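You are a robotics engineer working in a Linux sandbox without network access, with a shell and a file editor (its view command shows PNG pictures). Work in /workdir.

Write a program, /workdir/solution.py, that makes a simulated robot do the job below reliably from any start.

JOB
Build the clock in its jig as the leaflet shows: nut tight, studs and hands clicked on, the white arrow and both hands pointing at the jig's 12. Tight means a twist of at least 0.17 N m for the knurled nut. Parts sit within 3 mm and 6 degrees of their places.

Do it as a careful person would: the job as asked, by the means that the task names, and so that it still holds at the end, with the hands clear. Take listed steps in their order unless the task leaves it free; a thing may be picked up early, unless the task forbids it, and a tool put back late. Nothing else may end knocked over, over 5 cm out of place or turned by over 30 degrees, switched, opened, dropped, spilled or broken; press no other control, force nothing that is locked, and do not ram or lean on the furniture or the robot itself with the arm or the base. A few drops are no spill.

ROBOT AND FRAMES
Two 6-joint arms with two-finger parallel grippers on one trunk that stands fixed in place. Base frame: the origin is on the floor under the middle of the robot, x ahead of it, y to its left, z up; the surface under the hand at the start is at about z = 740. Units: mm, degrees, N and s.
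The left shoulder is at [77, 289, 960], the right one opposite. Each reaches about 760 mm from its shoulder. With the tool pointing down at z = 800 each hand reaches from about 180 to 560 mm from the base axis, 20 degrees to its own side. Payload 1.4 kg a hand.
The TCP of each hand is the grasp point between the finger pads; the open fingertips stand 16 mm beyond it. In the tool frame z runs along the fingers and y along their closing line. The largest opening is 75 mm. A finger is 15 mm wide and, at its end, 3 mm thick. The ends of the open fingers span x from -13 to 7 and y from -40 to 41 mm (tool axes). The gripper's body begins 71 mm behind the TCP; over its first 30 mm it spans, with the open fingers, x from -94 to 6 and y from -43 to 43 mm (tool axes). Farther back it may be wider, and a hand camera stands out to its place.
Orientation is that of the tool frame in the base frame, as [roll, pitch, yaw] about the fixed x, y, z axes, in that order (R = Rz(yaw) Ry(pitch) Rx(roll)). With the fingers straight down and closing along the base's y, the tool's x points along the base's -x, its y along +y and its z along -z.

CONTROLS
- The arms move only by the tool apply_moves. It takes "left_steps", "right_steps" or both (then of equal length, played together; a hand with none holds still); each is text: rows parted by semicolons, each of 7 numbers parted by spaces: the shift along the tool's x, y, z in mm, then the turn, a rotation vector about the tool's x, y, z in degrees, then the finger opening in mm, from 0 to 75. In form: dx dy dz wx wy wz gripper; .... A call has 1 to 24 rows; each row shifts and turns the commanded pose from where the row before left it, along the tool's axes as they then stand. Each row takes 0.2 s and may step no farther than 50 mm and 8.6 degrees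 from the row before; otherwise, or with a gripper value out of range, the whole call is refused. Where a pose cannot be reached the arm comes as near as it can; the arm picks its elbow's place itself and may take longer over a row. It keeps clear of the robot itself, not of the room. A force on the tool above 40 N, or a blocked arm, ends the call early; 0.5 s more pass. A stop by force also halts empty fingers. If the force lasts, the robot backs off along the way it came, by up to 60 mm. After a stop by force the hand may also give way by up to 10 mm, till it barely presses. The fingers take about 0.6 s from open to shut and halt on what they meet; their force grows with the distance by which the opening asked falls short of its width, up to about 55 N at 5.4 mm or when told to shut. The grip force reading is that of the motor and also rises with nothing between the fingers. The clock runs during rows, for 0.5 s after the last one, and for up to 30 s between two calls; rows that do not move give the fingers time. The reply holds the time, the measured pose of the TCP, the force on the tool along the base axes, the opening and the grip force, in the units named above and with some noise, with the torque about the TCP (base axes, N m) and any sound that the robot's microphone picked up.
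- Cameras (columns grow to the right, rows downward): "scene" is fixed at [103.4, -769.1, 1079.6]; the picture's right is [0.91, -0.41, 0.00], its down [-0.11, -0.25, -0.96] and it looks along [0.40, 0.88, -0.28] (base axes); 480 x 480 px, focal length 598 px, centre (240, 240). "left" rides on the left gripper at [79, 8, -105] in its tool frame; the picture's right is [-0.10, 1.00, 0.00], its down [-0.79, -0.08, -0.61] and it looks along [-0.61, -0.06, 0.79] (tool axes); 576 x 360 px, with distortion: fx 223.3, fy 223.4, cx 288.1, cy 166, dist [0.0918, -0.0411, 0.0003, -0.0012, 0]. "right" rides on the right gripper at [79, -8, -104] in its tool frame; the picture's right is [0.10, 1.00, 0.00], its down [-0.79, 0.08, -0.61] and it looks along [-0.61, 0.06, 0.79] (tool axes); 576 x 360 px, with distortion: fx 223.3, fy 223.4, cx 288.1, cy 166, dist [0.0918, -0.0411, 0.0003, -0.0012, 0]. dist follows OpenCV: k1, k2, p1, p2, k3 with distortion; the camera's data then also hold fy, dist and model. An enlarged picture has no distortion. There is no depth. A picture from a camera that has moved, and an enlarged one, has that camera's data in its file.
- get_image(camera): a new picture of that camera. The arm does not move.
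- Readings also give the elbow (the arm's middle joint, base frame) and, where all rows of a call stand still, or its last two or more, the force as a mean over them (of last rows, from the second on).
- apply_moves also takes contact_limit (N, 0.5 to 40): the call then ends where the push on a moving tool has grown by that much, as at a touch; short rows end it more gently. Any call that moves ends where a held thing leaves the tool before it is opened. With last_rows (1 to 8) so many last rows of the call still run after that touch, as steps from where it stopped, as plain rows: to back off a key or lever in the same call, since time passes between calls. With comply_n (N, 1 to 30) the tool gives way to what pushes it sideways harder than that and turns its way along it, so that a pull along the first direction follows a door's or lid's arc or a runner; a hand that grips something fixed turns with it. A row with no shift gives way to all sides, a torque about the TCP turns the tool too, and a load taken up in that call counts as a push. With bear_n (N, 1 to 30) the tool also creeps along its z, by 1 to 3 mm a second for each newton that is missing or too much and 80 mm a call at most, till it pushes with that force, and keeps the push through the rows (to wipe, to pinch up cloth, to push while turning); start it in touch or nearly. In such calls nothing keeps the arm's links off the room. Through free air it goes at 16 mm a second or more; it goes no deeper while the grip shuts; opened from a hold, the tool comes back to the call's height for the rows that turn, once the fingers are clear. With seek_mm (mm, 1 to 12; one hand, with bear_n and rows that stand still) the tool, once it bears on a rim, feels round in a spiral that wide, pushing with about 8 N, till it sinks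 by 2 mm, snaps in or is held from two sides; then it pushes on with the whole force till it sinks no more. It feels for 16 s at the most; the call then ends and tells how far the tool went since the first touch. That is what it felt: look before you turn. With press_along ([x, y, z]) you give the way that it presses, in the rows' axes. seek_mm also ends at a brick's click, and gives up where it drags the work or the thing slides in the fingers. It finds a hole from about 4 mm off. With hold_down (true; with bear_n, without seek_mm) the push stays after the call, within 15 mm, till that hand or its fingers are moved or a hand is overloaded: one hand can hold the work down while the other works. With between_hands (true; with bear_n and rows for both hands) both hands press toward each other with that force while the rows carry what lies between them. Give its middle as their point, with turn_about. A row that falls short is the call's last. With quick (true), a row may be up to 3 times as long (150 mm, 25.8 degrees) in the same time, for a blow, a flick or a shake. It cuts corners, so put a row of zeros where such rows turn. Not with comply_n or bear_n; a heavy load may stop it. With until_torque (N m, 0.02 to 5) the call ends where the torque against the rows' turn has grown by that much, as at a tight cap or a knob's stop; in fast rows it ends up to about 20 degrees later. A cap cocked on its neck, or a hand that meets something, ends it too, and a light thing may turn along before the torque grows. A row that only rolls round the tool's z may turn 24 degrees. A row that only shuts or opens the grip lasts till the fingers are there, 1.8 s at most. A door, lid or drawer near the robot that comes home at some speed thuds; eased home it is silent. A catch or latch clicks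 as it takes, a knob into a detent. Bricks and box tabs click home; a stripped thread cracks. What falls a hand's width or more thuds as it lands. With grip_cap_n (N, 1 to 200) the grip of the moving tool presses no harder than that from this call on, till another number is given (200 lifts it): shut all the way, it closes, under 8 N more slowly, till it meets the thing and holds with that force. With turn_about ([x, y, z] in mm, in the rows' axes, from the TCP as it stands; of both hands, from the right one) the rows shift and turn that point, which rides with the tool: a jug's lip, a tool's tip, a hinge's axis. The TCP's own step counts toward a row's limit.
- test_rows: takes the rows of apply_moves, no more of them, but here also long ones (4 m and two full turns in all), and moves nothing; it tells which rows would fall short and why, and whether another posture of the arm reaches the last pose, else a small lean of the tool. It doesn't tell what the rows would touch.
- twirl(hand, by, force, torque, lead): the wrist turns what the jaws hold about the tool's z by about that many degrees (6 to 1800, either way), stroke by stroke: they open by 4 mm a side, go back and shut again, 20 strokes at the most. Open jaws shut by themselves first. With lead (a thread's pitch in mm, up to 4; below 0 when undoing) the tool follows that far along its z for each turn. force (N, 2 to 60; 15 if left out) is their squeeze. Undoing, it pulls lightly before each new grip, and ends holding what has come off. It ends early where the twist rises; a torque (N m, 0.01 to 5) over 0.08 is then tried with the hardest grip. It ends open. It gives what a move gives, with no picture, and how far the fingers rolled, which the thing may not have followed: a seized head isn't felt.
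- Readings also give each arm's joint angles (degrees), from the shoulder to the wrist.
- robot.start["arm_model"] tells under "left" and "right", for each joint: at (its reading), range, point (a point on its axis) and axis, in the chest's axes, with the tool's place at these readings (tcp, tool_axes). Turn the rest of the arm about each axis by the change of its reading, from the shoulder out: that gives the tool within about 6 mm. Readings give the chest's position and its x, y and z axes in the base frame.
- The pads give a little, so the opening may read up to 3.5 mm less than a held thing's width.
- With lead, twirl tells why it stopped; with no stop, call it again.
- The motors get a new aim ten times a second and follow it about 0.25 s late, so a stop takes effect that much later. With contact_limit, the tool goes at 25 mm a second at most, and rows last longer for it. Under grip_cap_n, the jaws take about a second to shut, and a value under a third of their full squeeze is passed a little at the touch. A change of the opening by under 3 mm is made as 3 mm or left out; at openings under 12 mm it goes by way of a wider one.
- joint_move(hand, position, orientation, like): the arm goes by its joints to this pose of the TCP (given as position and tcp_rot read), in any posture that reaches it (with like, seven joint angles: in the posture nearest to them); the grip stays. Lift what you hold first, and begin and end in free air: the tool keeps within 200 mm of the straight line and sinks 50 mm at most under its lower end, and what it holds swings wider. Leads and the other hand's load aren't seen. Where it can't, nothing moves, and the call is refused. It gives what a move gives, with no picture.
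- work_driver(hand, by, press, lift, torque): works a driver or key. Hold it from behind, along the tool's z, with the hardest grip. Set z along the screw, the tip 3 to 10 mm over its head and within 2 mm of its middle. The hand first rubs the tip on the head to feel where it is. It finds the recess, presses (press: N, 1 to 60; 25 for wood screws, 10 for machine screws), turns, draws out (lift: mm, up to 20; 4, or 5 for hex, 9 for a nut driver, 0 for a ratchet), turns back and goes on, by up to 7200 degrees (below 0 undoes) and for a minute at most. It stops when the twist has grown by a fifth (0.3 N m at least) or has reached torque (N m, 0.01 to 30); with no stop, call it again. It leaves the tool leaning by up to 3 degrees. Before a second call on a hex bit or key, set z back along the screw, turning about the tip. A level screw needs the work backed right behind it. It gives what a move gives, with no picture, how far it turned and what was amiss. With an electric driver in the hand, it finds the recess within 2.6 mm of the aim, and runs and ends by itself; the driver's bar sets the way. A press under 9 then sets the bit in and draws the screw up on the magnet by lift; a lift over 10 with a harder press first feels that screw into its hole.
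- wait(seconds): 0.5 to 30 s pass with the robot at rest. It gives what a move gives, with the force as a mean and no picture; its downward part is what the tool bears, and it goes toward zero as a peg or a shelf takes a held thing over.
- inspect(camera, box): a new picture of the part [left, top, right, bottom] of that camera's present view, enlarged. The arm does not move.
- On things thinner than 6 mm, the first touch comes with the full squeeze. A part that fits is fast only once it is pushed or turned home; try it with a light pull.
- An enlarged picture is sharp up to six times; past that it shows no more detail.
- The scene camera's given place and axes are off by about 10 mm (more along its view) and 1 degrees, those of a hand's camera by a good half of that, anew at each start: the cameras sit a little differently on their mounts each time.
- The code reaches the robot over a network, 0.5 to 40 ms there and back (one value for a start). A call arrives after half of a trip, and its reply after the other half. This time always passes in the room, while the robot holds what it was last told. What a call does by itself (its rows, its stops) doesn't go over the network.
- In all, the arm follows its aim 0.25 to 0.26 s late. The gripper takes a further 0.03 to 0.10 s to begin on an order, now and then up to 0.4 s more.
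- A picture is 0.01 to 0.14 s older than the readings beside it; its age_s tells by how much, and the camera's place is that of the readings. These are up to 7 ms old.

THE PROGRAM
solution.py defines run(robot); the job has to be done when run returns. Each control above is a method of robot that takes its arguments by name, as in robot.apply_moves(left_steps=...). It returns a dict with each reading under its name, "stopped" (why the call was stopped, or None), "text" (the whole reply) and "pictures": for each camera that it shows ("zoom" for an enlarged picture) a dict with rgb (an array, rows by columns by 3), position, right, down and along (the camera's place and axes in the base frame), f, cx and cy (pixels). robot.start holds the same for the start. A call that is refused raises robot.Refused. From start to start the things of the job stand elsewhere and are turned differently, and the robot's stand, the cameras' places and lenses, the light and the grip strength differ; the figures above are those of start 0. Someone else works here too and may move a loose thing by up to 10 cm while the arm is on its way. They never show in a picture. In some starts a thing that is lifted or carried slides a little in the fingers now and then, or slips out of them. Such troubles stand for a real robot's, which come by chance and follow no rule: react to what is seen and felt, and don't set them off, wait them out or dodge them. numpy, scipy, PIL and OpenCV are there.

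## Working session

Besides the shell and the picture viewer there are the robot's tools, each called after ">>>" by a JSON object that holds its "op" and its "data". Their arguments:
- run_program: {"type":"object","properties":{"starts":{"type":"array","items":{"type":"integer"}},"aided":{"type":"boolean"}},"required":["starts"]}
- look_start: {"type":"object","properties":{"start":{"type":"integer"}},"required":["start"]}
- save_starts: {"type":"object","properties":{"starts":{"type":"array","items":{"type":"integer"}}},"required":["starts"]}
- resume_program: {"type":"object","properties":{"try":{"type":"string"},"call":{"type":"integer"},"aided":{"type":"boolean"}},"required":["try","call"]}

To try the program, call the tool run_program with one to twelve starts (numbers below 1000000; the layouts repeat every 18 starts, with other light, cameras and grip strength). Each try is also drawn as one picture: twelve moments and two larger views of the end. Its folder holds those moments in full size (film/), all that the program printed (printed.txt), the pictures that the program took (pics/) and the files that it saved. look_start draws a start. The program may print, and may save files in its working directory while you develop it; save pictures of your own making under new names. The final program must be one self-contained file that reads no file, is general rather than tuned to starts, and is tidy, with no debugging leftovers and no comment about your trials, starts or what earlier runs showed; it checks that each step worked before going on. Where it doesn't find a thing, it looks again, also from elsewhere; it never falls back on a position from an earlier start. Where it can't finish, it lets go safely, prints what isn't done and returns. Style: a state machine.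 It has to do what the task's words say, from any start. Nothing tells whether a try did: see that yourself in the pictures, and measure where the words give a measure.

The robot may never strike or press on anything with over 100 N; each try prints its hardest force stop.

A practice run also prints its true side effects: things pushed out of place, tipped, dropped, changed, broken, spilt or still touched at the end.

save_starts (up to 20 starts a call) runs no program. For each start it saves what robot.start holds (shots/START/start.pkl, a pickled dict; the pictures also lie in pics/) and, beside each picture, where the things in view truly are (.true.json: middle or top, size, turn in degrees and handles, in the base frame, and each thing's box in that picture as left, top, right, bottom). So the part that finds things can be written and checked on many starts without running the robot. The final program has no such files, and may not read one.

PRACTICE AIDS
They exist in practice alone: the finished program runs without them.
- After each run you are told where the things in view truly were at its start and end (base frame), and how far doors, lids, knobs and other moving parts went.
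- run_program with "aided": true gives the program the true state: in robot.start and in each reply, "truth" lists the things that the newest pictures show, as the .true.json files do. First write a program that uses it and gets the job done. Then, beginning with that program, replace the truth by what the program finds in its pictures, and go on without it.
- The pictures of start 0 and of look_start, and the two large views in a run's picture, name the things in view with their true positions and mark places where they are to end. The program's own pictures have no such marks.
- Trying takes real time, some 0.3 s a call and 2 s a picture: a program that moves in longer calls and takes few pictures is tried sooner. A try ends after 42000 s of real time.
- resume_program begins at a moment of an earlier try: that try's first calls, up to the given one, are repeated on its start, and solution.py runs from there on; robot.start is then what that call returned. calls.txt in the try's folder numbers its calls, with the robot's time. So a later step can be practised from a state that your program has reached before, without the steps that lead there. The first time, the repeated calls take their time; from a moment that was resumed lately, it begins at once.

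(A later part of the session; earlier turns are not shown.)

View /workdir/view/sc0.png

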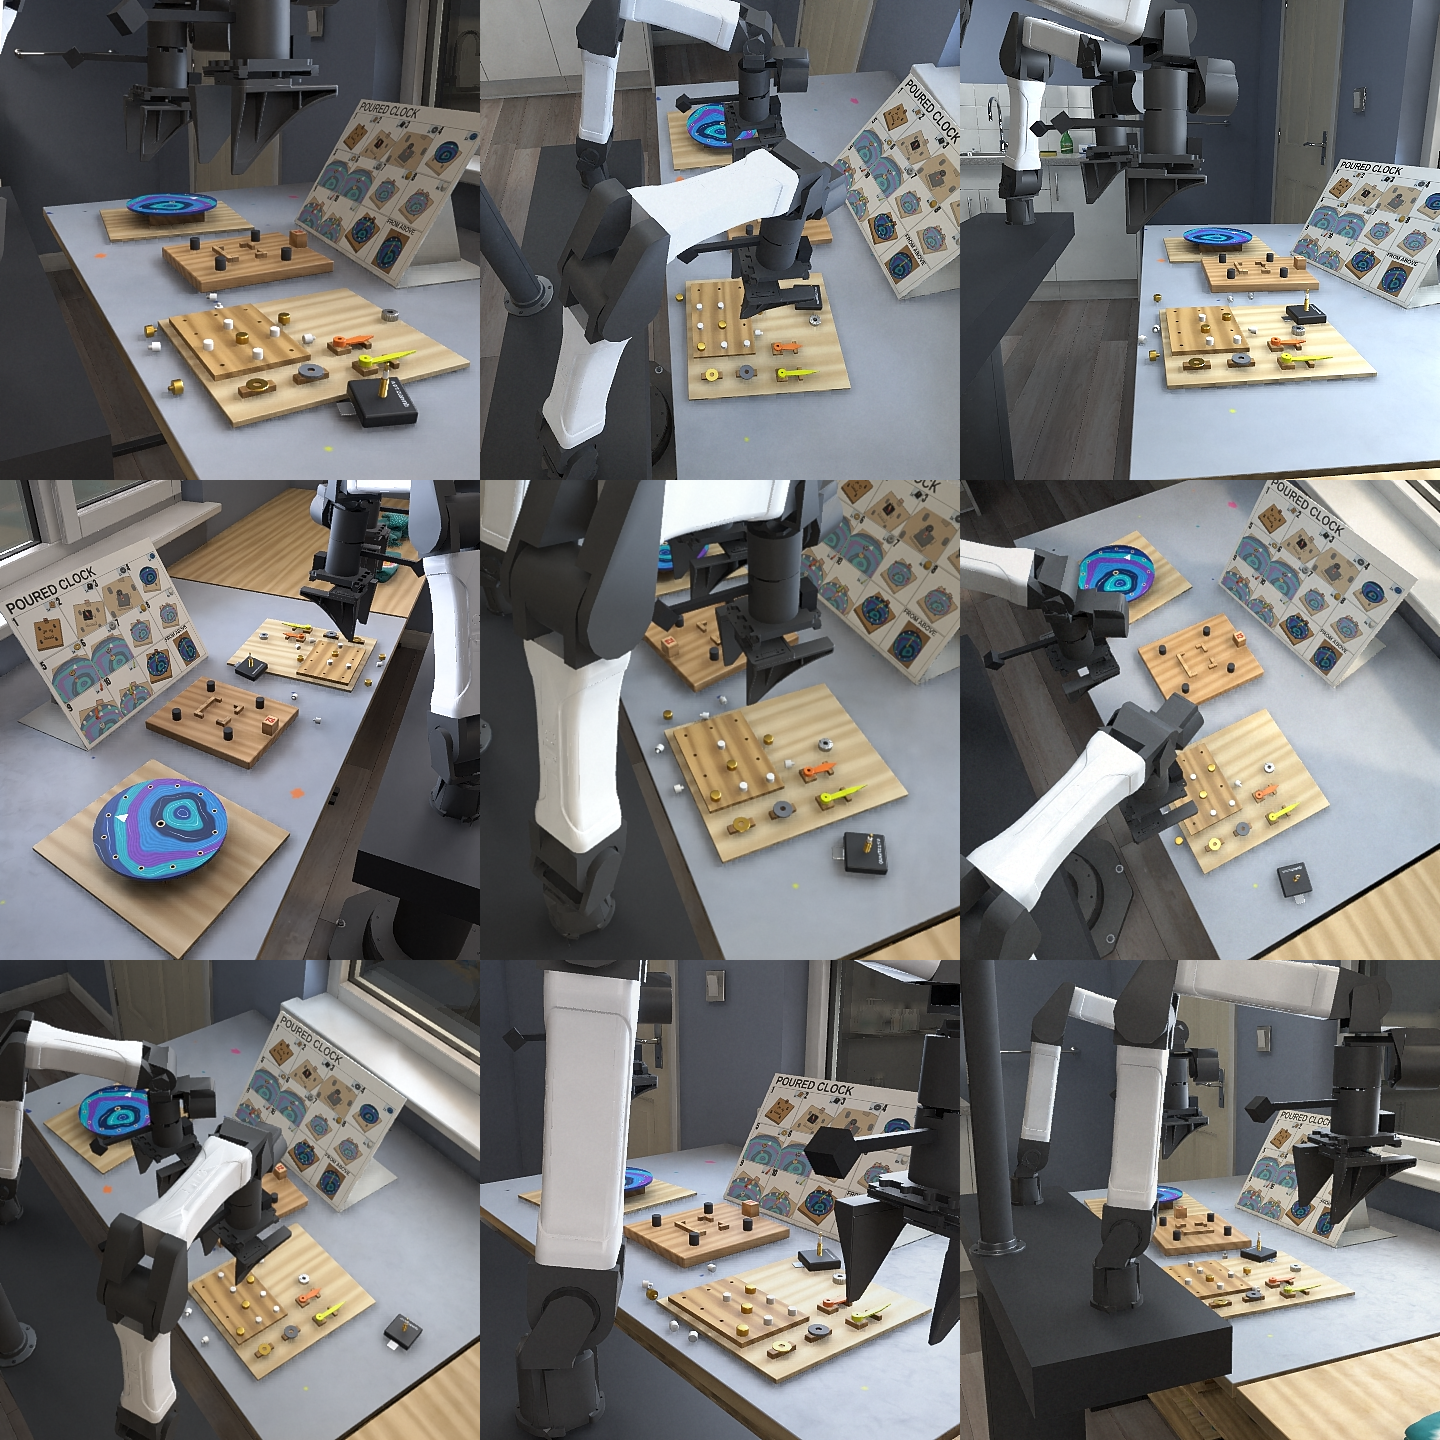

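View /workdir/view/sc1.png

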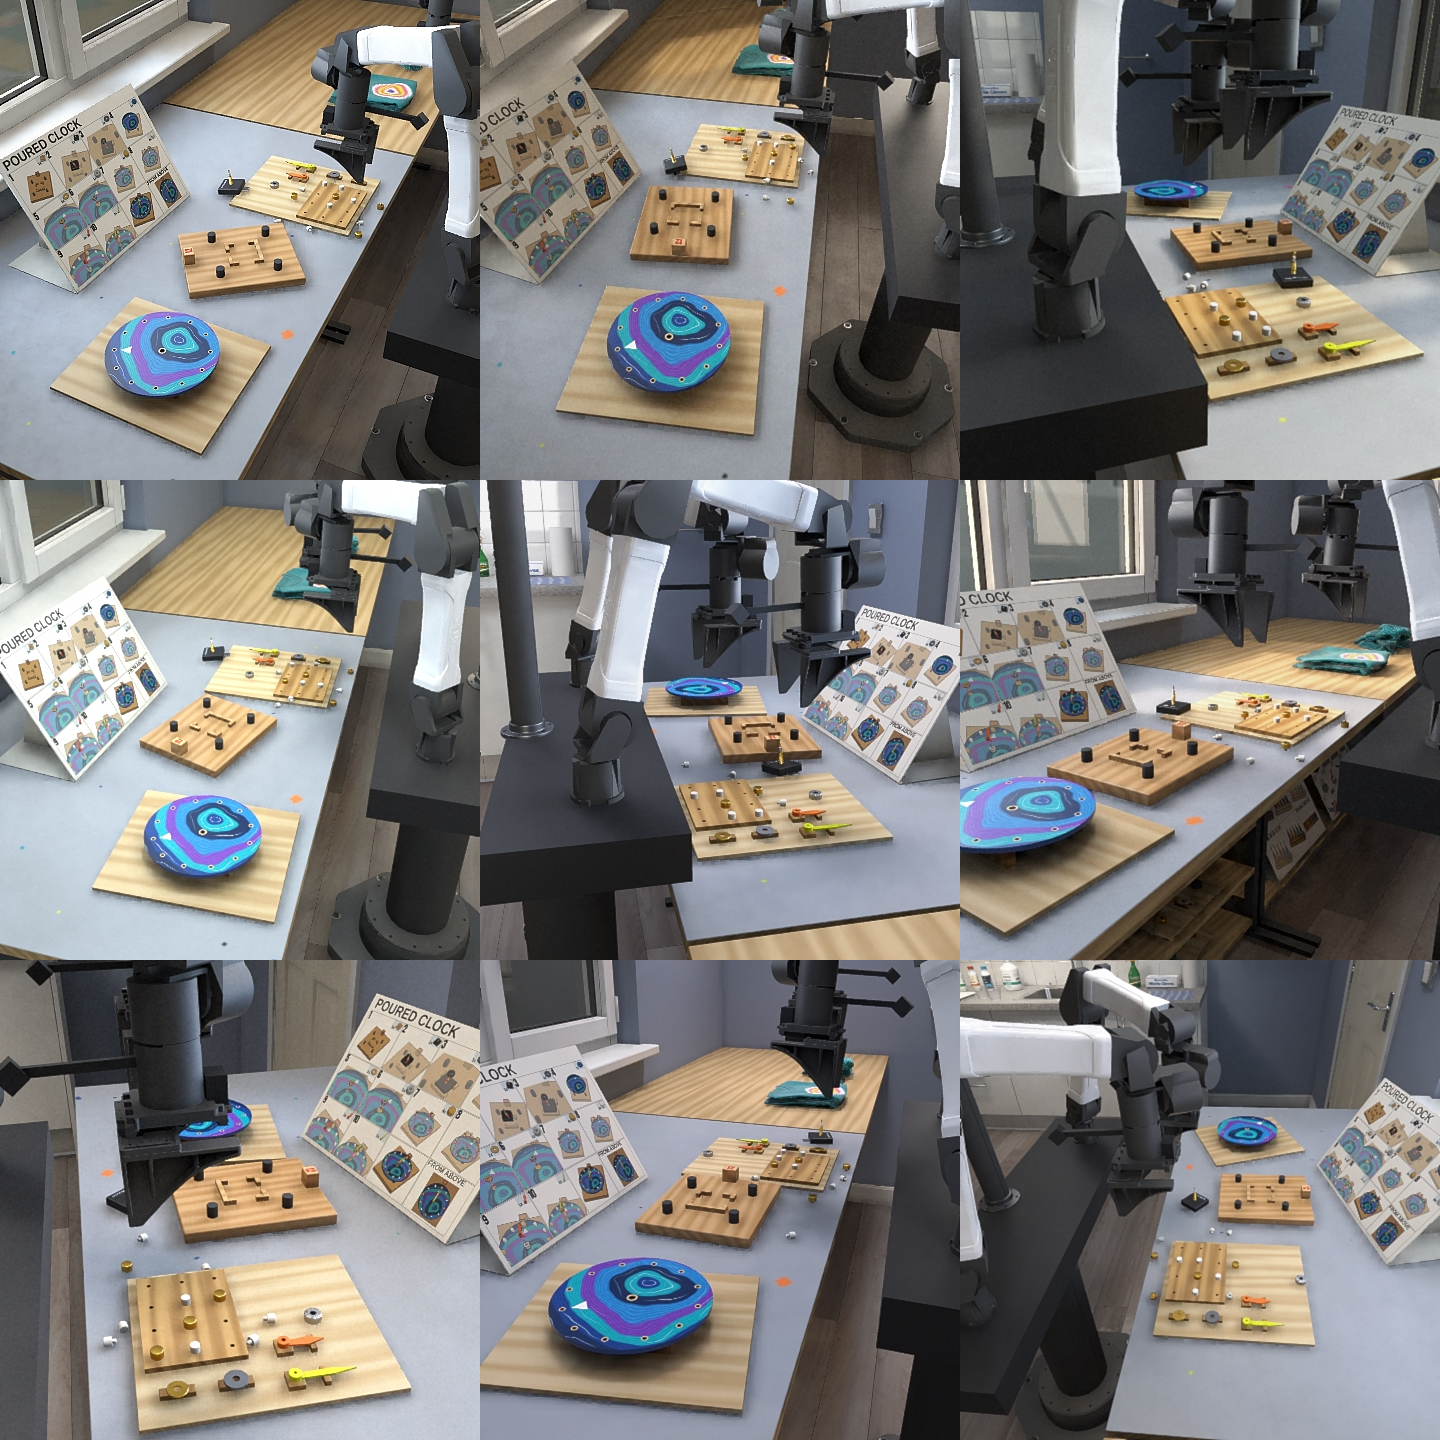

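```bash
cd /workdir; cat > /tmp/a.py <<'E'
import json,pickle,numpy as np,cv2
for s in range(18):
    T={}
    for c in ['scene','left','right']:
        for t in json.load(open(f'shots/{s}/pics/000_{c}.true.json'))['things']:
            T[(t['name'],tuple(t['centre']))]=t
    d=pickle.load(open(f'shots/{s}/start.pkl','rb'))
    o=f'== {s} L{d["left_position"]} R{d["right_position"]} chest {d["chest position"]}\n'
    for k,t in sorted(T.items()):
        c=[int(v) for v in t['centre']]
        if 'stud' in t['name']:
            o+=f" {t['name'][0]}{c[0]},{c[1]},{c[2]}/{t['tilt']}"
        else: o+=f" |{t['name'].split()[-1]} {c} y{int(t['yaw'])} t{t['tilt']}|"
    print(o)
E
python3 /tmp/a.py
```

```text
== 0 L[325.1, 91.3, 965.2] R[324.0, -225.0, 998.3] chest [0.1, -0.1, 959.9]
 |washer [348, -262, 758] y-90 t0| |jig [518, 140, 764] y-90 t0| |movement [444, -337, 772] y74 t10| h281,-110,746/92 h377,-119,759/0 h398,-35,748/180 h405,12,746/92 h420,-163,759/0 h457,-185,755/92 |nut [593, -168, 754] y44 t0| |face [497, 480, 782] y-72 t0| q273,-215,748/92 q289,-68,748/92 q376,-163,759/0 q453,-126,757/0 |gasket [413, -263, 759] y-90 t0|
== 1 L[361.5, 239.8, 964.3] R[323.7, -92.8, 965.5] chest [0.1, -0.1, 959.9]
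 |washer [274, -149, 758] y-93 t0| |jig [468, 240, 764] y-90 t0| |movement [483, -4, 777] y82 t0| h264,-5,759/0 h265,215,746/92 h308,-7,759/0 h348,-97,759/0 h377,-73,755/92 h406,101,746/92 |nut [494, -60, 754] y-93 t0| |face [382, 568, 782] y-63 t0| q225,30,748/0 q260,-92,759/0 q306,-51,759/0 q386,-25,757/0 |gasket [339, -152, 759] y-93 t0|
== 2 L[267.7, 67.2, 963.8] R[347.6, -187.4, 964.6] chest [0.2, -0.2, 960.1]
 |washer [436, -224, 758] y-89 t0| |jig [618, 190, 764] y-90 t0| |movement [643, -68, 777] y95 t0| h378,-85,746/92 h460,-79,759/0 h506,-166,759/0 h532,40,746/92 h541,-120,755/92 h577,53,746/92 |nut [618, -127, 754] y-92 t0| |face [565, 448, 782] y-63 t0| q376,-180,748/92 q384,54,748/0 q461,-123,759/0 q504,-78,759/0 |gasket [501, -222, 759] y-89 t0|
== 3 L[274.3, 23.5, 966.5] R[306.3, -247.8, 965.0] chest [0.1, 0.0, 960.0]
 |washer [338, -310, 758] y-90 t0| |jig [502, 119, 764] y83 t0| |movement [532, -76, 775] y-104 t12| h321,-166,759/0 h330,42,746/92 h365,-166,759/0 h399,-19,746/92 h438,-264,755/92 h462,-220,755/92 |nut [558, -238, 754] y44 t0| |face [452, 440, 782] y-78 t0| q263,-262,748/0 q267,-135,748/0 q365,-210,759/0 q435,-161,757/0 |gasket [403, -310, 759] y-90 t0|
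== 4 L[322.6, 84.9, 966.4] R[313.4, -129.6, 969.9] chest [-0.2, 0.0, 960.1]
 |washer [288, -210, 758] y-90 t0| |jig [416, 202, 764] y103 t0| |movement [423, -307, 768] y62 t0| h224,-24,746/92 h314,10,755/92 h315,-66,759/0 h359,-154,759/0 h360,41,746/92 h401,-136,755/92 |nut [471, -123, 754] y25 t0| |face [410, 512, 782] y-64 t0| q260,39,748/0 q271,-154,759/0 q315,-110,759/0 q390,-82,757/0 |gasket [353, -210, 759] y-90 t0|
== 5 L[303.4, 139.2, 965.1] R[302.5, -142.7, 989.2] chest [-0.0, 0.1, 960.0]
 |washer [438, -210, 758] y-90 t0| |jig [618, 190, 764] y-90 t0| |movement [541, -349, 768] y165 t0| h362,-67,746/92 h446,108,746/92 h465,-66,759/0 h482,52,746/92 h509,-154,759/0 h544,-122,755/92 |nut [621, -121, 754] y-31 t0| |face [544, 514, 782] y-55 t0| q370,-28,748/180 q378,-169,748/0 q465,-110,759/0 q509,-66,759/0 |gasket [503, -210, 759] y-90 t0|
== 6 L[312.0, 116.3, 965.6] R[290.0, -166.4, 1022.4] chest [0.0, 0.1, 960.0]
 |washer [350, -213, 758] y-89 t0| |jig [544, 144, 764] y-92 t0| |movement [594, -334, 768] y103 t0| h269,-126,746/92 h276,-53,746/92 h375,-69,759/0 h375,-25,759/0 h420,-112,759/0 h421,-156,759/0 |nut [515, -126, 754] y57 t0| |face [437, 551, 782] y-55 t0| q294,81,748/0 q333,-157,759/0 q376,-113,759/0 q419,-68,759/0 |gasket [415, -212, 759] y-89 t0|
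== 7 L[307.5, 138.7, 996.9] R[250.9, -472.5, 962.4] chest [-0.0, 0.0, 959.9]
 |washer [388, -210, 758] y-90 t0| |jig [568, 190, 764] y-90 t0| |movement [621, -38, 777] y65 t0| h324,-65,746/92 h365,69,746/92 h415,-66,759/0 h459,-154,759/0 h459,-110,759/0 h482,61,746/92 |nut [603, -110, 754] y-90 t0| |face [545, 525, 782] y-59 t0| q350,29,748/92 q371,-154,759/0 q415,-110,759/0 q459,-66,759/0 |gasket [453, -210, 759] y-90 t0|
== 8 L[329.5, 221.2, 964.5] R[280.4, -438.0, 1001.3] chest [0.1, -0.0, 960.1]
 |washer [295, -145, 758] y-91 t0| |jig [432, 262, 764] y-8 t0| |movement [488, 43, 777] y-161 t0| h209,41,746/92 h325,-2,759/0 h325,42,759/0 h368,-47,759/0 h383,-119,755/92 h429,94,748/180 |nut [512, -50, 754] y-91 t0| |face [429, 561, 782] y-71 t0| q222,-91,748/0 q255,89,748/0 q324,-46,759/0 q412,-31,757/0 |gasket [360, -147, 759] y-91 t0|
== 9 L[311.0, 118.4, 966.0] R[269.4, -450.9, 963.6] chest [-0.1, -0.1, 959.8]
 |washer [388, -160, 758] y-90 t0| |jig [525, 245, 764] y-54 t0| |movement [662, -6, 774] y99 t9| h334,-1,746/92 h415,-16,759/0 h430,73,746/92 h459,-104,759/0 h504,-66,755/92 h509,75,746/92 |nut [573, -56, 754] y-42 t0| |face [515, 573, 782] y-66 t0| q311,-87,748/180 q322,50,748/0 q415,-60,759/0 q508,-24,757/0 |gasket [453, -160, 759] y-90 t0|
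== 10 L[303.2, 146.9, 965.8] R[348.9, -185.7, 965.3] chest [-0.2, 0.0, 959.9]
 |washer [388, -210, 758] y-90 t0| |jig [573, 199, 764] y8 t0| |movement [656, -8, 775] y23 t11| h318,-64,746/92 h412,67,746/92 h415,-66,759/0 h419,7,755/92 h459,-154,759/0 h495,-121,755/92 |nut [603, -110, 754] y-90 t0| |face [515, 531, 782] y-61 t0| q355,72,748/0 q371,-154,759/0 q415,-110,759/0 q486,-78,757/0 |gasket [453, -210, 759] y-90 t0|
== 11 L[270.9, 53.4, 964.9] R[287.8, -169.6, 1011.7] chest [-0.1, -0.1, 960.1]
 |washer [248, -278, 758] y-89 t0| |jig [418, 140, 764] y-90 t0| |movement [440, -55, 777] y-9 t0| h192,46,746/92 h272,-133,759/0 h274,19,746/92 h290,-27,746/92 h317,-176,759/0 h318,-220,759/0 |nut [415, -147, 754] y-13 t0| |face [369, 503, 782] y-93 t0| q193,-254,748/0 q200,-62,757/0 q273,-177,759/0 q316,-132,759/0 |gasket [313, -276, 759] y-89 t0|
== 12 L[249.7, 107.0, 1021.8] R[299.7, -150.1, 994.1] chest [0.0, 0.0, 959.9]
 |washer [338, -210, 758] y-90 t0| |jig [522, 188, 764] y-19 t0| |movement [623, -180, 772] y102 t8| h321,-66,759/0 h365,-66,759/0 h379,8,755/92 h407,30,746/92 h409,-154,759/0 h438,-116,755/92 |nut [504, -86, 754] y149 t0| |face [426, 534, 782] y-63 t0| q262,-188,748/180 q281,-12,748/0 q365,-110,759/0 q409,-66,759/0 |gasket [403, -210, 759] y-90 t0|
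== 13 L[268.5, 48.8, 966.1] R[352.9, -224.5, 965.3] chest [0.1, -0.1, 960.1]
 |washer [238, -260, 758] y-90 t0| |jig [419, 174, 764] y176 t0| |movement [411, -9, 773] y-158 t8| h221,-116,759/0 h235,65,746/92 h265,-116,759/0 h309,-204,759/0 h315,-2,746/92 h360,-162,755/92 |nut [426, -143, 754] y20 t0| |face [359, 504, 782] y-75 t0| q167,-232,748/0 q173,-74,748/0 q265,-160,759/0 q333,-112,757/0 |gasket [303, -260, 759] y-90 t0|
== 14 L[360.0, 270.1, 964.9] R[319.2, -98.2, 965.8] chest [0.1, -0.1, 959.9]
 |washer [385, -114, 758] y-92 t0| |jig [517, 330, 764] y179 t0| |movement [645, 42, 777] y-175 t0| h313,166,746/92 h378,221,746/92 h418,29,759/0 h458,-61,759/0 h486,143,746/92 h490,-34,755/92 |nut [582, -7, 754] y-107 t0| |face [507, 616, 782] y-70 t0| q311,-65,748/180 q356,127,748/0 q416,-15,759/0 q492,21,757/0 |gasket [450, -117, 759] y-92 t0|
== 15 L[287.7, 173.7, 1026.3] R[265.4, -69.6, 995.4] chest [-0.0, 0.2, 960.1]
 |washer [294, -104, 758] y-92 t0| |jig [468, 290, 764] y-90 t0| |movement [284, 325, 768] y-142 t0| h244,26,746/92 h287,216,746/92 h326,39,759/0 h366,122,746/92 h392,-46,755/92 h422,-12,755/92 |nut [477, -19, 754] y39 t0| |face [441, 564, 782] y-72 t0| q259,145,748/0 q279,-48,759/0 q324,-5,759/0 q370,37,759/0 |gasket [359, -106, 759] y-92 t0|
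== 16 L[273.9, 33.2, 987.4] R[309.1, -239.7, 1019.0] chest [-0.0, -0.1, 960.1]
 |washer [338, -310, 758] y-90 t0| |jig [471, 57, 764] y180 t0| |movement [358, -423, 768] y-74 t0| h278,-122,746/92 h316,116,746/92 h365,-166,759/0 h409,-254,759/0 h409,-210,759/0 h434,-91,755/92 |nut [573, -209, 754] y103 t0| |face [456, 415, 782] y-55 t0| q264,-233,748/0 q306,-41,748/0 q365,-210,759/0 q409,-166,759/0 |gasket [403, -310, 759] y-90 t0|
== 17 L[309.2, 124.5, 965.0] R[300.4, -144.3, 994.3] chest [-0.1, 0.0, 960.1]
 |washer [388, -210, 758] y-90 t0| |jig [568, 190, 764] y-90 t0| |movement [378, 159, 768] y141 t0| h313,16,746/92 h371,-66,759/0 h415,-66,759/0 h436,51,746/92 h459,-110,759/0 h485,-155,757/180 |nut [633, -100, 754] y20 t0| |face [524, 526, 782] y-44 t0| q310,-45,748/0 q330,-159,748/92 q415,-110,759/0 q495,-70,757/0 |gasket [453, -210, 759] y-90 t0|
```

```bash
cd /workdir; cat > solution.py <<'E'
import cv2, numpy as np
def run(robot):
    def z(cam, box, name):
        r = robot.inspect(camera=cam, box=box)
        p = r['pictures']['zoom']
        print(name, {k:(v if k!='rgb' else v.shape) for k,v in p.items()}, r['t'] if 't' in r else None, list(r.keys()))
        cv2.imwrite(name+'.png', p['rgb'][:,:,::-1])
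    z('scene',[0,55,215,280],'leaf')
    z('scene',[0,60,110,170],'leaf1')
    z('scene',[70,55,180,165],'leaf2')
    z('scene',[30,160,140,270],'leaf3')
    z('scene',[105,110,215,220],'leaf4')
    z('scene',[140,160,300,300],'jig')
    z('scene',[220,125,320,215],'parts')
    z('scene',[285,130,395,230],'parts2')
    z('scene',[80,280,240,420],'face')
    print([a for a in dir(robot)])
E
```

```text
(no output)
```

>>> {"op": "run_program", "data": {"starts": [3]}}

```text
start 3: the program ran to its end; ended at 0 s after 9 calls; force stops 0; side effects: none; picture: runs/002_start3/film.png
truly, at the start (base frame, mm): clock jig middle [502.0, 119.0, 764.0], turned 83.0 degrees; clock movement middle [532.0, -76.0, 775.0], turned -104.0 degrees; rubber gasket middle [403.0, -310.0, 759.0], turned -90.0 degrees; poured clock face middle [452.0, 440.0, 782.0], turned -78.0 degrees; brass washer middle [338.0, -310.0, 758.0], turned -90.0 degrees; knurled nut middle [558.0, -238.0, 754.0], turned 44.0 degrees; quarter stud middle [267.0, -135.0, 748.0], turned 123.0 degrees; hour stud middle [365.0, -166.0, 759.0], turned -90.0 degrees; hour stud middle [462.0, -220.0, 755.0], turned 136.0 degrees; quarter stud middle [263.0, -262.0, 748.0], turned 178.0 degrees; hour stud middle [399.0, -19.0, 746.0], turned -95.0 degrees; hour stud middle [321.0, -166.0, 759.0], turned -90.0 degrees; quarter stud middle [365.0, -210.0, 759.0], turned -90.0 degrees; hour stud middle [438.0, -264.0, 755.0], turned 23.0 degrees; hour stud middle [330.0, 42.0, 746.0], turned -173.0 degrees; quarter stud middle [435.0, -161.0, 757.0], turned -175.0 degrees
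truly, at the end (base frame, mm): clock jig middle [502.0, 119.0, 764.0], turned 83.0 degrees; clock movement middle [532.0, -76.0, 775.0], turned -104.0 degrees; rubber gasket middle [403.0, -310.0, 759.0], turned -90.0 degrees; poured clock face middle [452.0, 440.0, 782.0], turned -78.0 degrees; brass washer middle [338.0, -310.0, 758.0], turned -90.0 degrees; knurled nut middle [558.0, -238.0, 754.0], turned 44.0 degrees; quarter stud middle [267.0, -135.0, 748.0], turned 123.0 degrees; hour stud middle [365.0, -166.0, 759.0], turned -90.0 degrees; hour stud middle [462.0, -220.0, 755.0], turned 136.0 degrees; quarter stud middle [263.0, -262.0, 748.0], turned 178.0 degrees; hour stud middle [399.0, -19.0, 746.0], turned -95.0 degrees; hour stud middle [321.0, -166.0, 759.0], turned -90.0 degrees; quarter stud middle [365.0, -210.0, 759.0], turned -90.0 degrees; hour stud middle [438.0, -264.0, 755.0], turned 23.0 degrees; hour stud middle [330.0, 42.0, 746.0], turned -173.0 degrees; quarter stud middle [435.0, -161.0, 757.0], turned -175.0 degrees
4, -0.4114,  0.    ]), 'down': array([-0.2425,  0.5372, -0.8078]), 'along': array([ 0.3324, -0.7363, -0.5894]), 'f': 2338.1, 'cx': 916.4, 'cy': 349.1, 'age_s': 0.11, 'rgb': (480, 480, 3)} None ['stopped', 'text', '4.36 times; it has an f, cx and cy of its own', 'pictures']
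leaf4 {'position': array([ 112.9,  893.3, 1375.1]), 'right': array([-0.9114, -0.4114,  0.    ]), 'down': array([-0.2425,  0.5372, -0.8078]), 'along': array([ 0.3324, -0.7363, -0.5894]), 'f': 2338.1, 'cx': 589.1, 'cy': 567.3, 'age_s': 0.13, 'rgb': (480, 480, 3)} None ['stopped', 'text', '4.36 times; it has an f, cx and cy of its own', 'pictures']
jig {'position': array([ 112.9,  893.3, 1375.1]), 'right': array([-0.9114, -0.4114,  0.    ]), 'down': array([-0.2425,  0.5372, -0.8078]), 'along': array([ 0.3324, -0.7363, -0.5894]), 'f': 1607.4, 'cx': 300.0, 'cy': 270.0, 'age_s': 0.127, 'rgb': (480, 480, 3)} None ['stopped', 'text', '3.00 times; it has an f, cx and cy of its own', 'pictures']
parts {'position': array([ 112.9,  893.3, 1375.1]), 'right': array([-0.9114, -0.4114,  0.    ]), 'down': array([-0.2425,  0.5372, -0.8078]), 'along': array([ 0.3324, -0.7363, -0.5894]), 'f': 2571.9, 'cx': 96.0, 'cy': 576.0, 'age_s': 0.123, 'rgb': (480, 480, 3)} None ['stopped', 'text', '4.80 times; it has an f, cx and cy of its own', 'pictures']
parts2 {'position': array([ 112.9,  893.3, 1375.1]), 'right': array([-0.9114, -0.4114,  0.    ]), 'down': array([-0.2425,  0.5372, -0.8078]), 'along': array([ 0.3324, -0.7363, -0.5894]), 'f': 2338.1, 'cx': -196.4, 'cy': 501.8, 'age_s': 0.11, 'rgb': (480, 480, 3)} None ['stopped', 'text', '4.36 times; it has an f, cx and cy of its own', 'pictures']
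face {'position': array([ 112.9,  893.3, 1375.1]), 'right': array([-0.9114, -0.4114,  0.    ]), 'down': array([-0.2425,  0.5372, -0.8078]), 'along': array([ 0.3324, -0.7363, -0.5894]), 'f': 1607.4, 'cx': 480.0, 'cy': -90.0, 'age_s': 0.106, 'rgb': (480, 480, 3)} None ['stopped', 'text', '3.00 times; it has an f, cx and cy of its own', 'pictures']
['Refused', '__class__', '__copy__', '__deepcopy__', '__delattr__', '__dict__', '__dir__', '__doc__', '__eq__', '__firstlineno__', '__format__', '__ge__', '__getattr__', '__getattribute__', '__getstate__', '__gt__', '__hash__', '__init__', '__init_subclass__', '__le__', '__lt__', '__module__', '__ne__', '__new__', '__reduce__', '__reduce_ex__', '__repr__', '__setattr__', '__sizeof__', '__static_attributes__', '__str__', '__subclasshook__', '__weakref__', '_answer', '_n', 'start']
```

```bash
cd /workdir; ls -R runs/002_start3 | head -60; cd runs/002_start3; python3 - <<'E'
import cv2,numpy as np
r=lambda n:cv2.resize(cv2.imread(n+'.png'),None,fx=1.6,fy=1.6,interpolation=cv2.INTER_CUBIC)
cv2.imwrite('/workdir/view/a.png',np.vstack([np.hstack([r('leaf1'),r('leaf2')]),np.hstack([r('leaf3'),r('leaf4')])]))
cv2.imwrite('/workdir/view/b.png',np.vstack([np.hstack([r('jig'),r('parts')]),np.hstack([r('parts2'),r('face')])]))
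E
```

```text
runs/002_start3:
calls.txt
face.png
film
film.png
jig.png
leaf.png
leaf1.png
leaf2.png
leaf3.png
leaf4.png
parts.png
parts2.png
pics
printed.txt
solution.py

runs/002_start3/film:
00_0s.png
01_0s.png
02_0s.png
03_0s.png
04_0s.png
05_0s.png
06_0s.png
07_0s.png
08_0s.png
09_0s.png
10_0s.png
11_0s.png

runs/002_start3/pics:
000_left.json
000_left.png
000_right.json
000_right.png
000_scene.json
000_scene.png
001_zoom.json
001_zoom.png
002_zoom.json
002_zoom.png
003_zoom.json
003_zoom.png
004_zoom.json
004_zoom.png
005_zoom.json
005_zoom.png
006_zoom.json
006_zoom.png
007_zoom.json
007_zoom.png
008_zoom.json
008_zoom.png
009_zoom.json
009_zoom.png
```

View /workdir/view/a.png

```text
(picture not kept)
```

View /workdir/view/b.png

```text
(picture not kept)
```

```bash
cd /workdir
cat > solution.py <<'E'
import cv2, numpy as np, time
def run(robot):
    def show(tag,r,t0):
        print(tag,'real %.2f'%(time.time()-t0), r.get('t'), r.get('right_position'), r.get('right_tcp_rot'), r.get('right_wrist_force'), r.get('right_joint angles'), r.get('right_finger_gap'), list(r['pictures'].keys()), r['stopped'])
    def mv(s,**k):
        t0=time.time(); r=robot.apply_moves(right_steps=s,**k); show(s[:30],r,t0); return r
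    r=mv('0 0 0 0 0 0 75'); print(r['text']); print(r.keys())
    r=mv('0 0 40 0 0 0 75;0 0 40 0 0 0 75;0 0 40 0 0 0 75'); print(r['text'])
    r=mv('0 0 0 0 0 0 75')
    r=mv('0 0 0 0 0 0 75')
    for i in range(8): mv('0 1 0 0 0 0 75')
    for i in range(12): mv('0 -1 0 0 0 0 75')
    for i in range(8): mv('1 0 0 0 0 0 75')
    for i in range(12): mv('-1 0 0 0 0 0 75')
    for i in range(12): mv('0 0 -1 0 0 0 75')
    t0=time.time(); r=robot.wait(seconds=2); show('wait',r,t0)
    t0=time.time(); r=robot.get_image(camera='right'); print(time.time()-t0, r['text'], r.keys())
    print(r.get('truth'))
    r=mv('0 0 0 0 0 0 20')
    t0=time.time(); r=robot.inspect(camera='right',box=[238,110,338,210]); print(time.time()-t0, r['text'], {k:(v if k!='rgb' else v.shape) for k,v in r['pictures']['zoom'].items()})
    print(r.get('truth'))
    t0=time.time(); r=robot.inspect(camera='right',box=[144,76,432,256]); print(time.time()-t0, r['text'], {k:(v if k!='rgb' else v.shape) for k,v in r['pictures']['zoom'].items()})
    t0=time.time(); r=robot.inspect(camera='right',box=[0,0,576,360]); print(time.time()-t0, r['text'], {k:(v if k!='rgb' else v.shape) for k,v in r['pictures']['zoom'].items()})
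    t0=time.time(); r=robot.inspect(camera='right',box=[0,0,100,60]); print(time.time()-t0, r['text'], {k:(v if k!='rgb' else v.shape) for k,v in r['pictures']['zoom'].items()})
    r=robot.test_rows(right_steps='-400 0 0 0 0 0 20'); print(r)
E
```

```text
(no output)
```

>>> {"op": "run_program", "data": {"starts": [0], "aided": true}}

```text
start 0: the program ran to its end; ended at 45 s after 64 calls; force stops 0; side effects: none; picture: runs/003_start0/film.png
truly, at the start (base frame, mm): clock jig middle [518.0, 140.0, 764.0], turned -90.0 degrees; clock movement middle [444.0, -337.0, 772.0], turned 74.0 degrees; rubber gasket middle [413.0, -263.0, 759.0], turned -90.0 degrees; poured clock face middle [497.0, 480.0, 782.0], turned -72.0 degrees; brass washer middle [348.0, -262.0, 758.0], turned -90.0 degrees; knurled nut middle [593.0, -168.0, 754.0], turned 44.0 degrees; quarter stud middle [289.0, -68.0, 748.0], turned 93.0 degrees; hour stud middle [377.0, -119.0, 759.0], turned -90.0 degrees; hour stud middle [420.0, -163.0, 759.0], turned -90.0 degrees; quarter stud middle [273.0, -215.0, 748.0], turned -90.0 degrees; hour stud middle [405.0, 12.0, 746.0], turned -23.0 degrees; hour stud middle [281.0, -110.0, 746.0], turned -115.0 degrees; quarter stud middle [376.0, -163.0, 759.0], turned -90.0 degrees; hour stud middle [457.0, -185.0, 755.0], turned -107.0 degrees; hour stud middle [398.0, -35.0, 748.0], turned 133.0 degrees; quarter stud middle [453.0, -126.0, 757.0], turned -123.0 degrees
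truly, at the end (base frame, mm): clock jig middle [518.0, 140.0, 764.0], turned -90.0 degrees; clock movement middle [444.0, -337.0, 772.0], turned 74.0 degrees; rubber gasket middle [413.0, -263.0, 759.0], turned -90.0 degrees; poured clock face middle [497.0, 480.0, 782.0], turned -72.0 degrees; brass washer middle [348.0, -262.0, 758.0], turned -90.0 degrees; knurled nut middle [593.0, -168.0, 754.0], turned 44.0 degrees; quarter stud middle [289.0, -68.0, 748.0], turned 93.0 degrees; hour stud middle [377.0, -119.0, 759.0], turned -90.0 degrees; hour stud middle [420.0, -163.0, 759.0], turned -90.0 degrees; quarter stud middle [273.0, -215.0, 748.0], turned -90.0 degrees; hour stud middle [405.0, 12.0, 746.0], turned -23.0 degrees; hour stud middle [281.0, -110.0, 746.0], turned -115.0 degrees; quarter stud middle [376.0, -163.0, 759.0], turned -90.0 degrees; hour stud middle [457.0, -185.0, 755.0], turned -107.0 degrees; hour stud middle [398.0, -35.0, 748.0], turned 133.0 degrees; quarter stud middle [453.0, -126.0, 757.0], turned -123.0 degrees
t pose from here)', 'right hand would fall short': 'row 1 (row 1: joint 4 at its end (1 is at the shoulder); short by 212.0 mm and 0.0 degrees; no clear posture reaches the last pose from here)', 'truth': [{'name': 'clock jig', 'centre': [518.0, 140.0, 764.0], 'size': [200.0, 240.0, 48.0], 'yaw': -90.0, 'tilt': 0, 'foot_top_z': [740.0, 788.0]}, {'name': 'clock movement', 'centre': [444.0, -337.0, 772.0], 'size': [56.0, 72.0, 56.0], 'yaw': 74.0, 'tilt': 10, 'foot_top_z': [740.0, 805.0]}, {'name': 'rubber gasket', 'centre': [413.0, -263.0, 759.0], 'size': [28.0, 27.0, 4.0], 'yaw': -90.0, 'tilt': 0, 'foot_top_z': [757.0, 761.0]}, {'name': 'poured clock face', 'centre': [497.0, 480.0, 782.0], 'size': [200.0, 200.0, 6.0], 'yaw':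 -72.0, 'tilt': 0, 'foot_top_z': [779.0, 785.0]}, {'name': 'brass washer', 'centre': [348.0, -262.0, 758.0], 'size': [24.0, 23.0, 2.0], 'yaw': -90.0, 'tilt': 0, 'foot_top_z': [757.0, 759.0]}, {'name': 'knurled nut', 'centre': [593.0, -168.0, 754.0], 'size': [22.0, 21.0, 10.0], 'yaw': 44.0, 'tilt': 0, 'foot_top_z': [749.0, 759.0]}, {'name': 'quarter stud', 'centre': [289.0, -68.0, 748.0], 'size': [16.0, 16.0, 15.0], 'yaw': 93.0, 'tilt': 92, 'foot_top_z': [737.0, 759.0]}, {'name': 'hour stud', 'centre': [377.0, -119.0, 759.0], 'size': [12.0, 12.0, 15.0], 'yaw': -90.0, 'tilt': 0, 'foot_top_z': [751.0, 767.0]}, {'name': 'hour stud', 'centre': [420.0, -163.0, 759.0], 'size': [12.0, 12.0, 15.0], 'yaw': -90.0, 'tilt': 0, 'foot_top_z': [751.0, 767.0]}, {'name': 'quarter stud', 'centre': [273.0, -215.0, 748.0], 'size': [16.0, 16.0, 15.0], 'yaw': -90.0, 'tilt': 92, 'foot_top_z': [737.0, 759.0]}, {'name': 'hour stud', 'centre': [405.0, 12.0, 746.0], 'size': [12.0, 12.0, 15.0], 'yaw': -23.0, 'tilt': 92, 'foot_top_z': [740.0, 752.0]}, {'name': 'hour stud', 'centre': [281.0, -110.0, 746.0], 'size': [12.0, 12.0, 15.0], 'yaw': -115.0, 'tilt': 92, 'foot_top_z': [739.0, 753.0]}, {'name': 'quarter stud', 'centre': [376.0, -163.0, 759.0], 'size': [16.0, 16.0, 15.0], 'yaw': -90.0, 'tilt': 0, 'foot_top_z': [751.0, 767.0]}, {'name': 'hour stud', 'centre': [457.0, -185.0, 755.0], 'size': [12.0, 12.0, 15.0], 'yaw': -107.0, 'tilt': 92, 'foot_top_z': [748.0, 762.0]}, {'name': 'hour stud', 'centre': [398.0, -35.0, 748.0], 'size': [12.0, 12.0, 15.0], 'yaw': 133.0, 'tilt': 180, 'foot_top_z': [740.0, 755.0]}, {'name': 'quarter stud', 'centre': [453.0, -126.0, 757.0], 'size': [16.0, 16.0, 15.0], 'yaw': -123.0, 'tilt': 0, 'foot_top_z': [749.0, 764.0]}], 'pictures': {}}
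```

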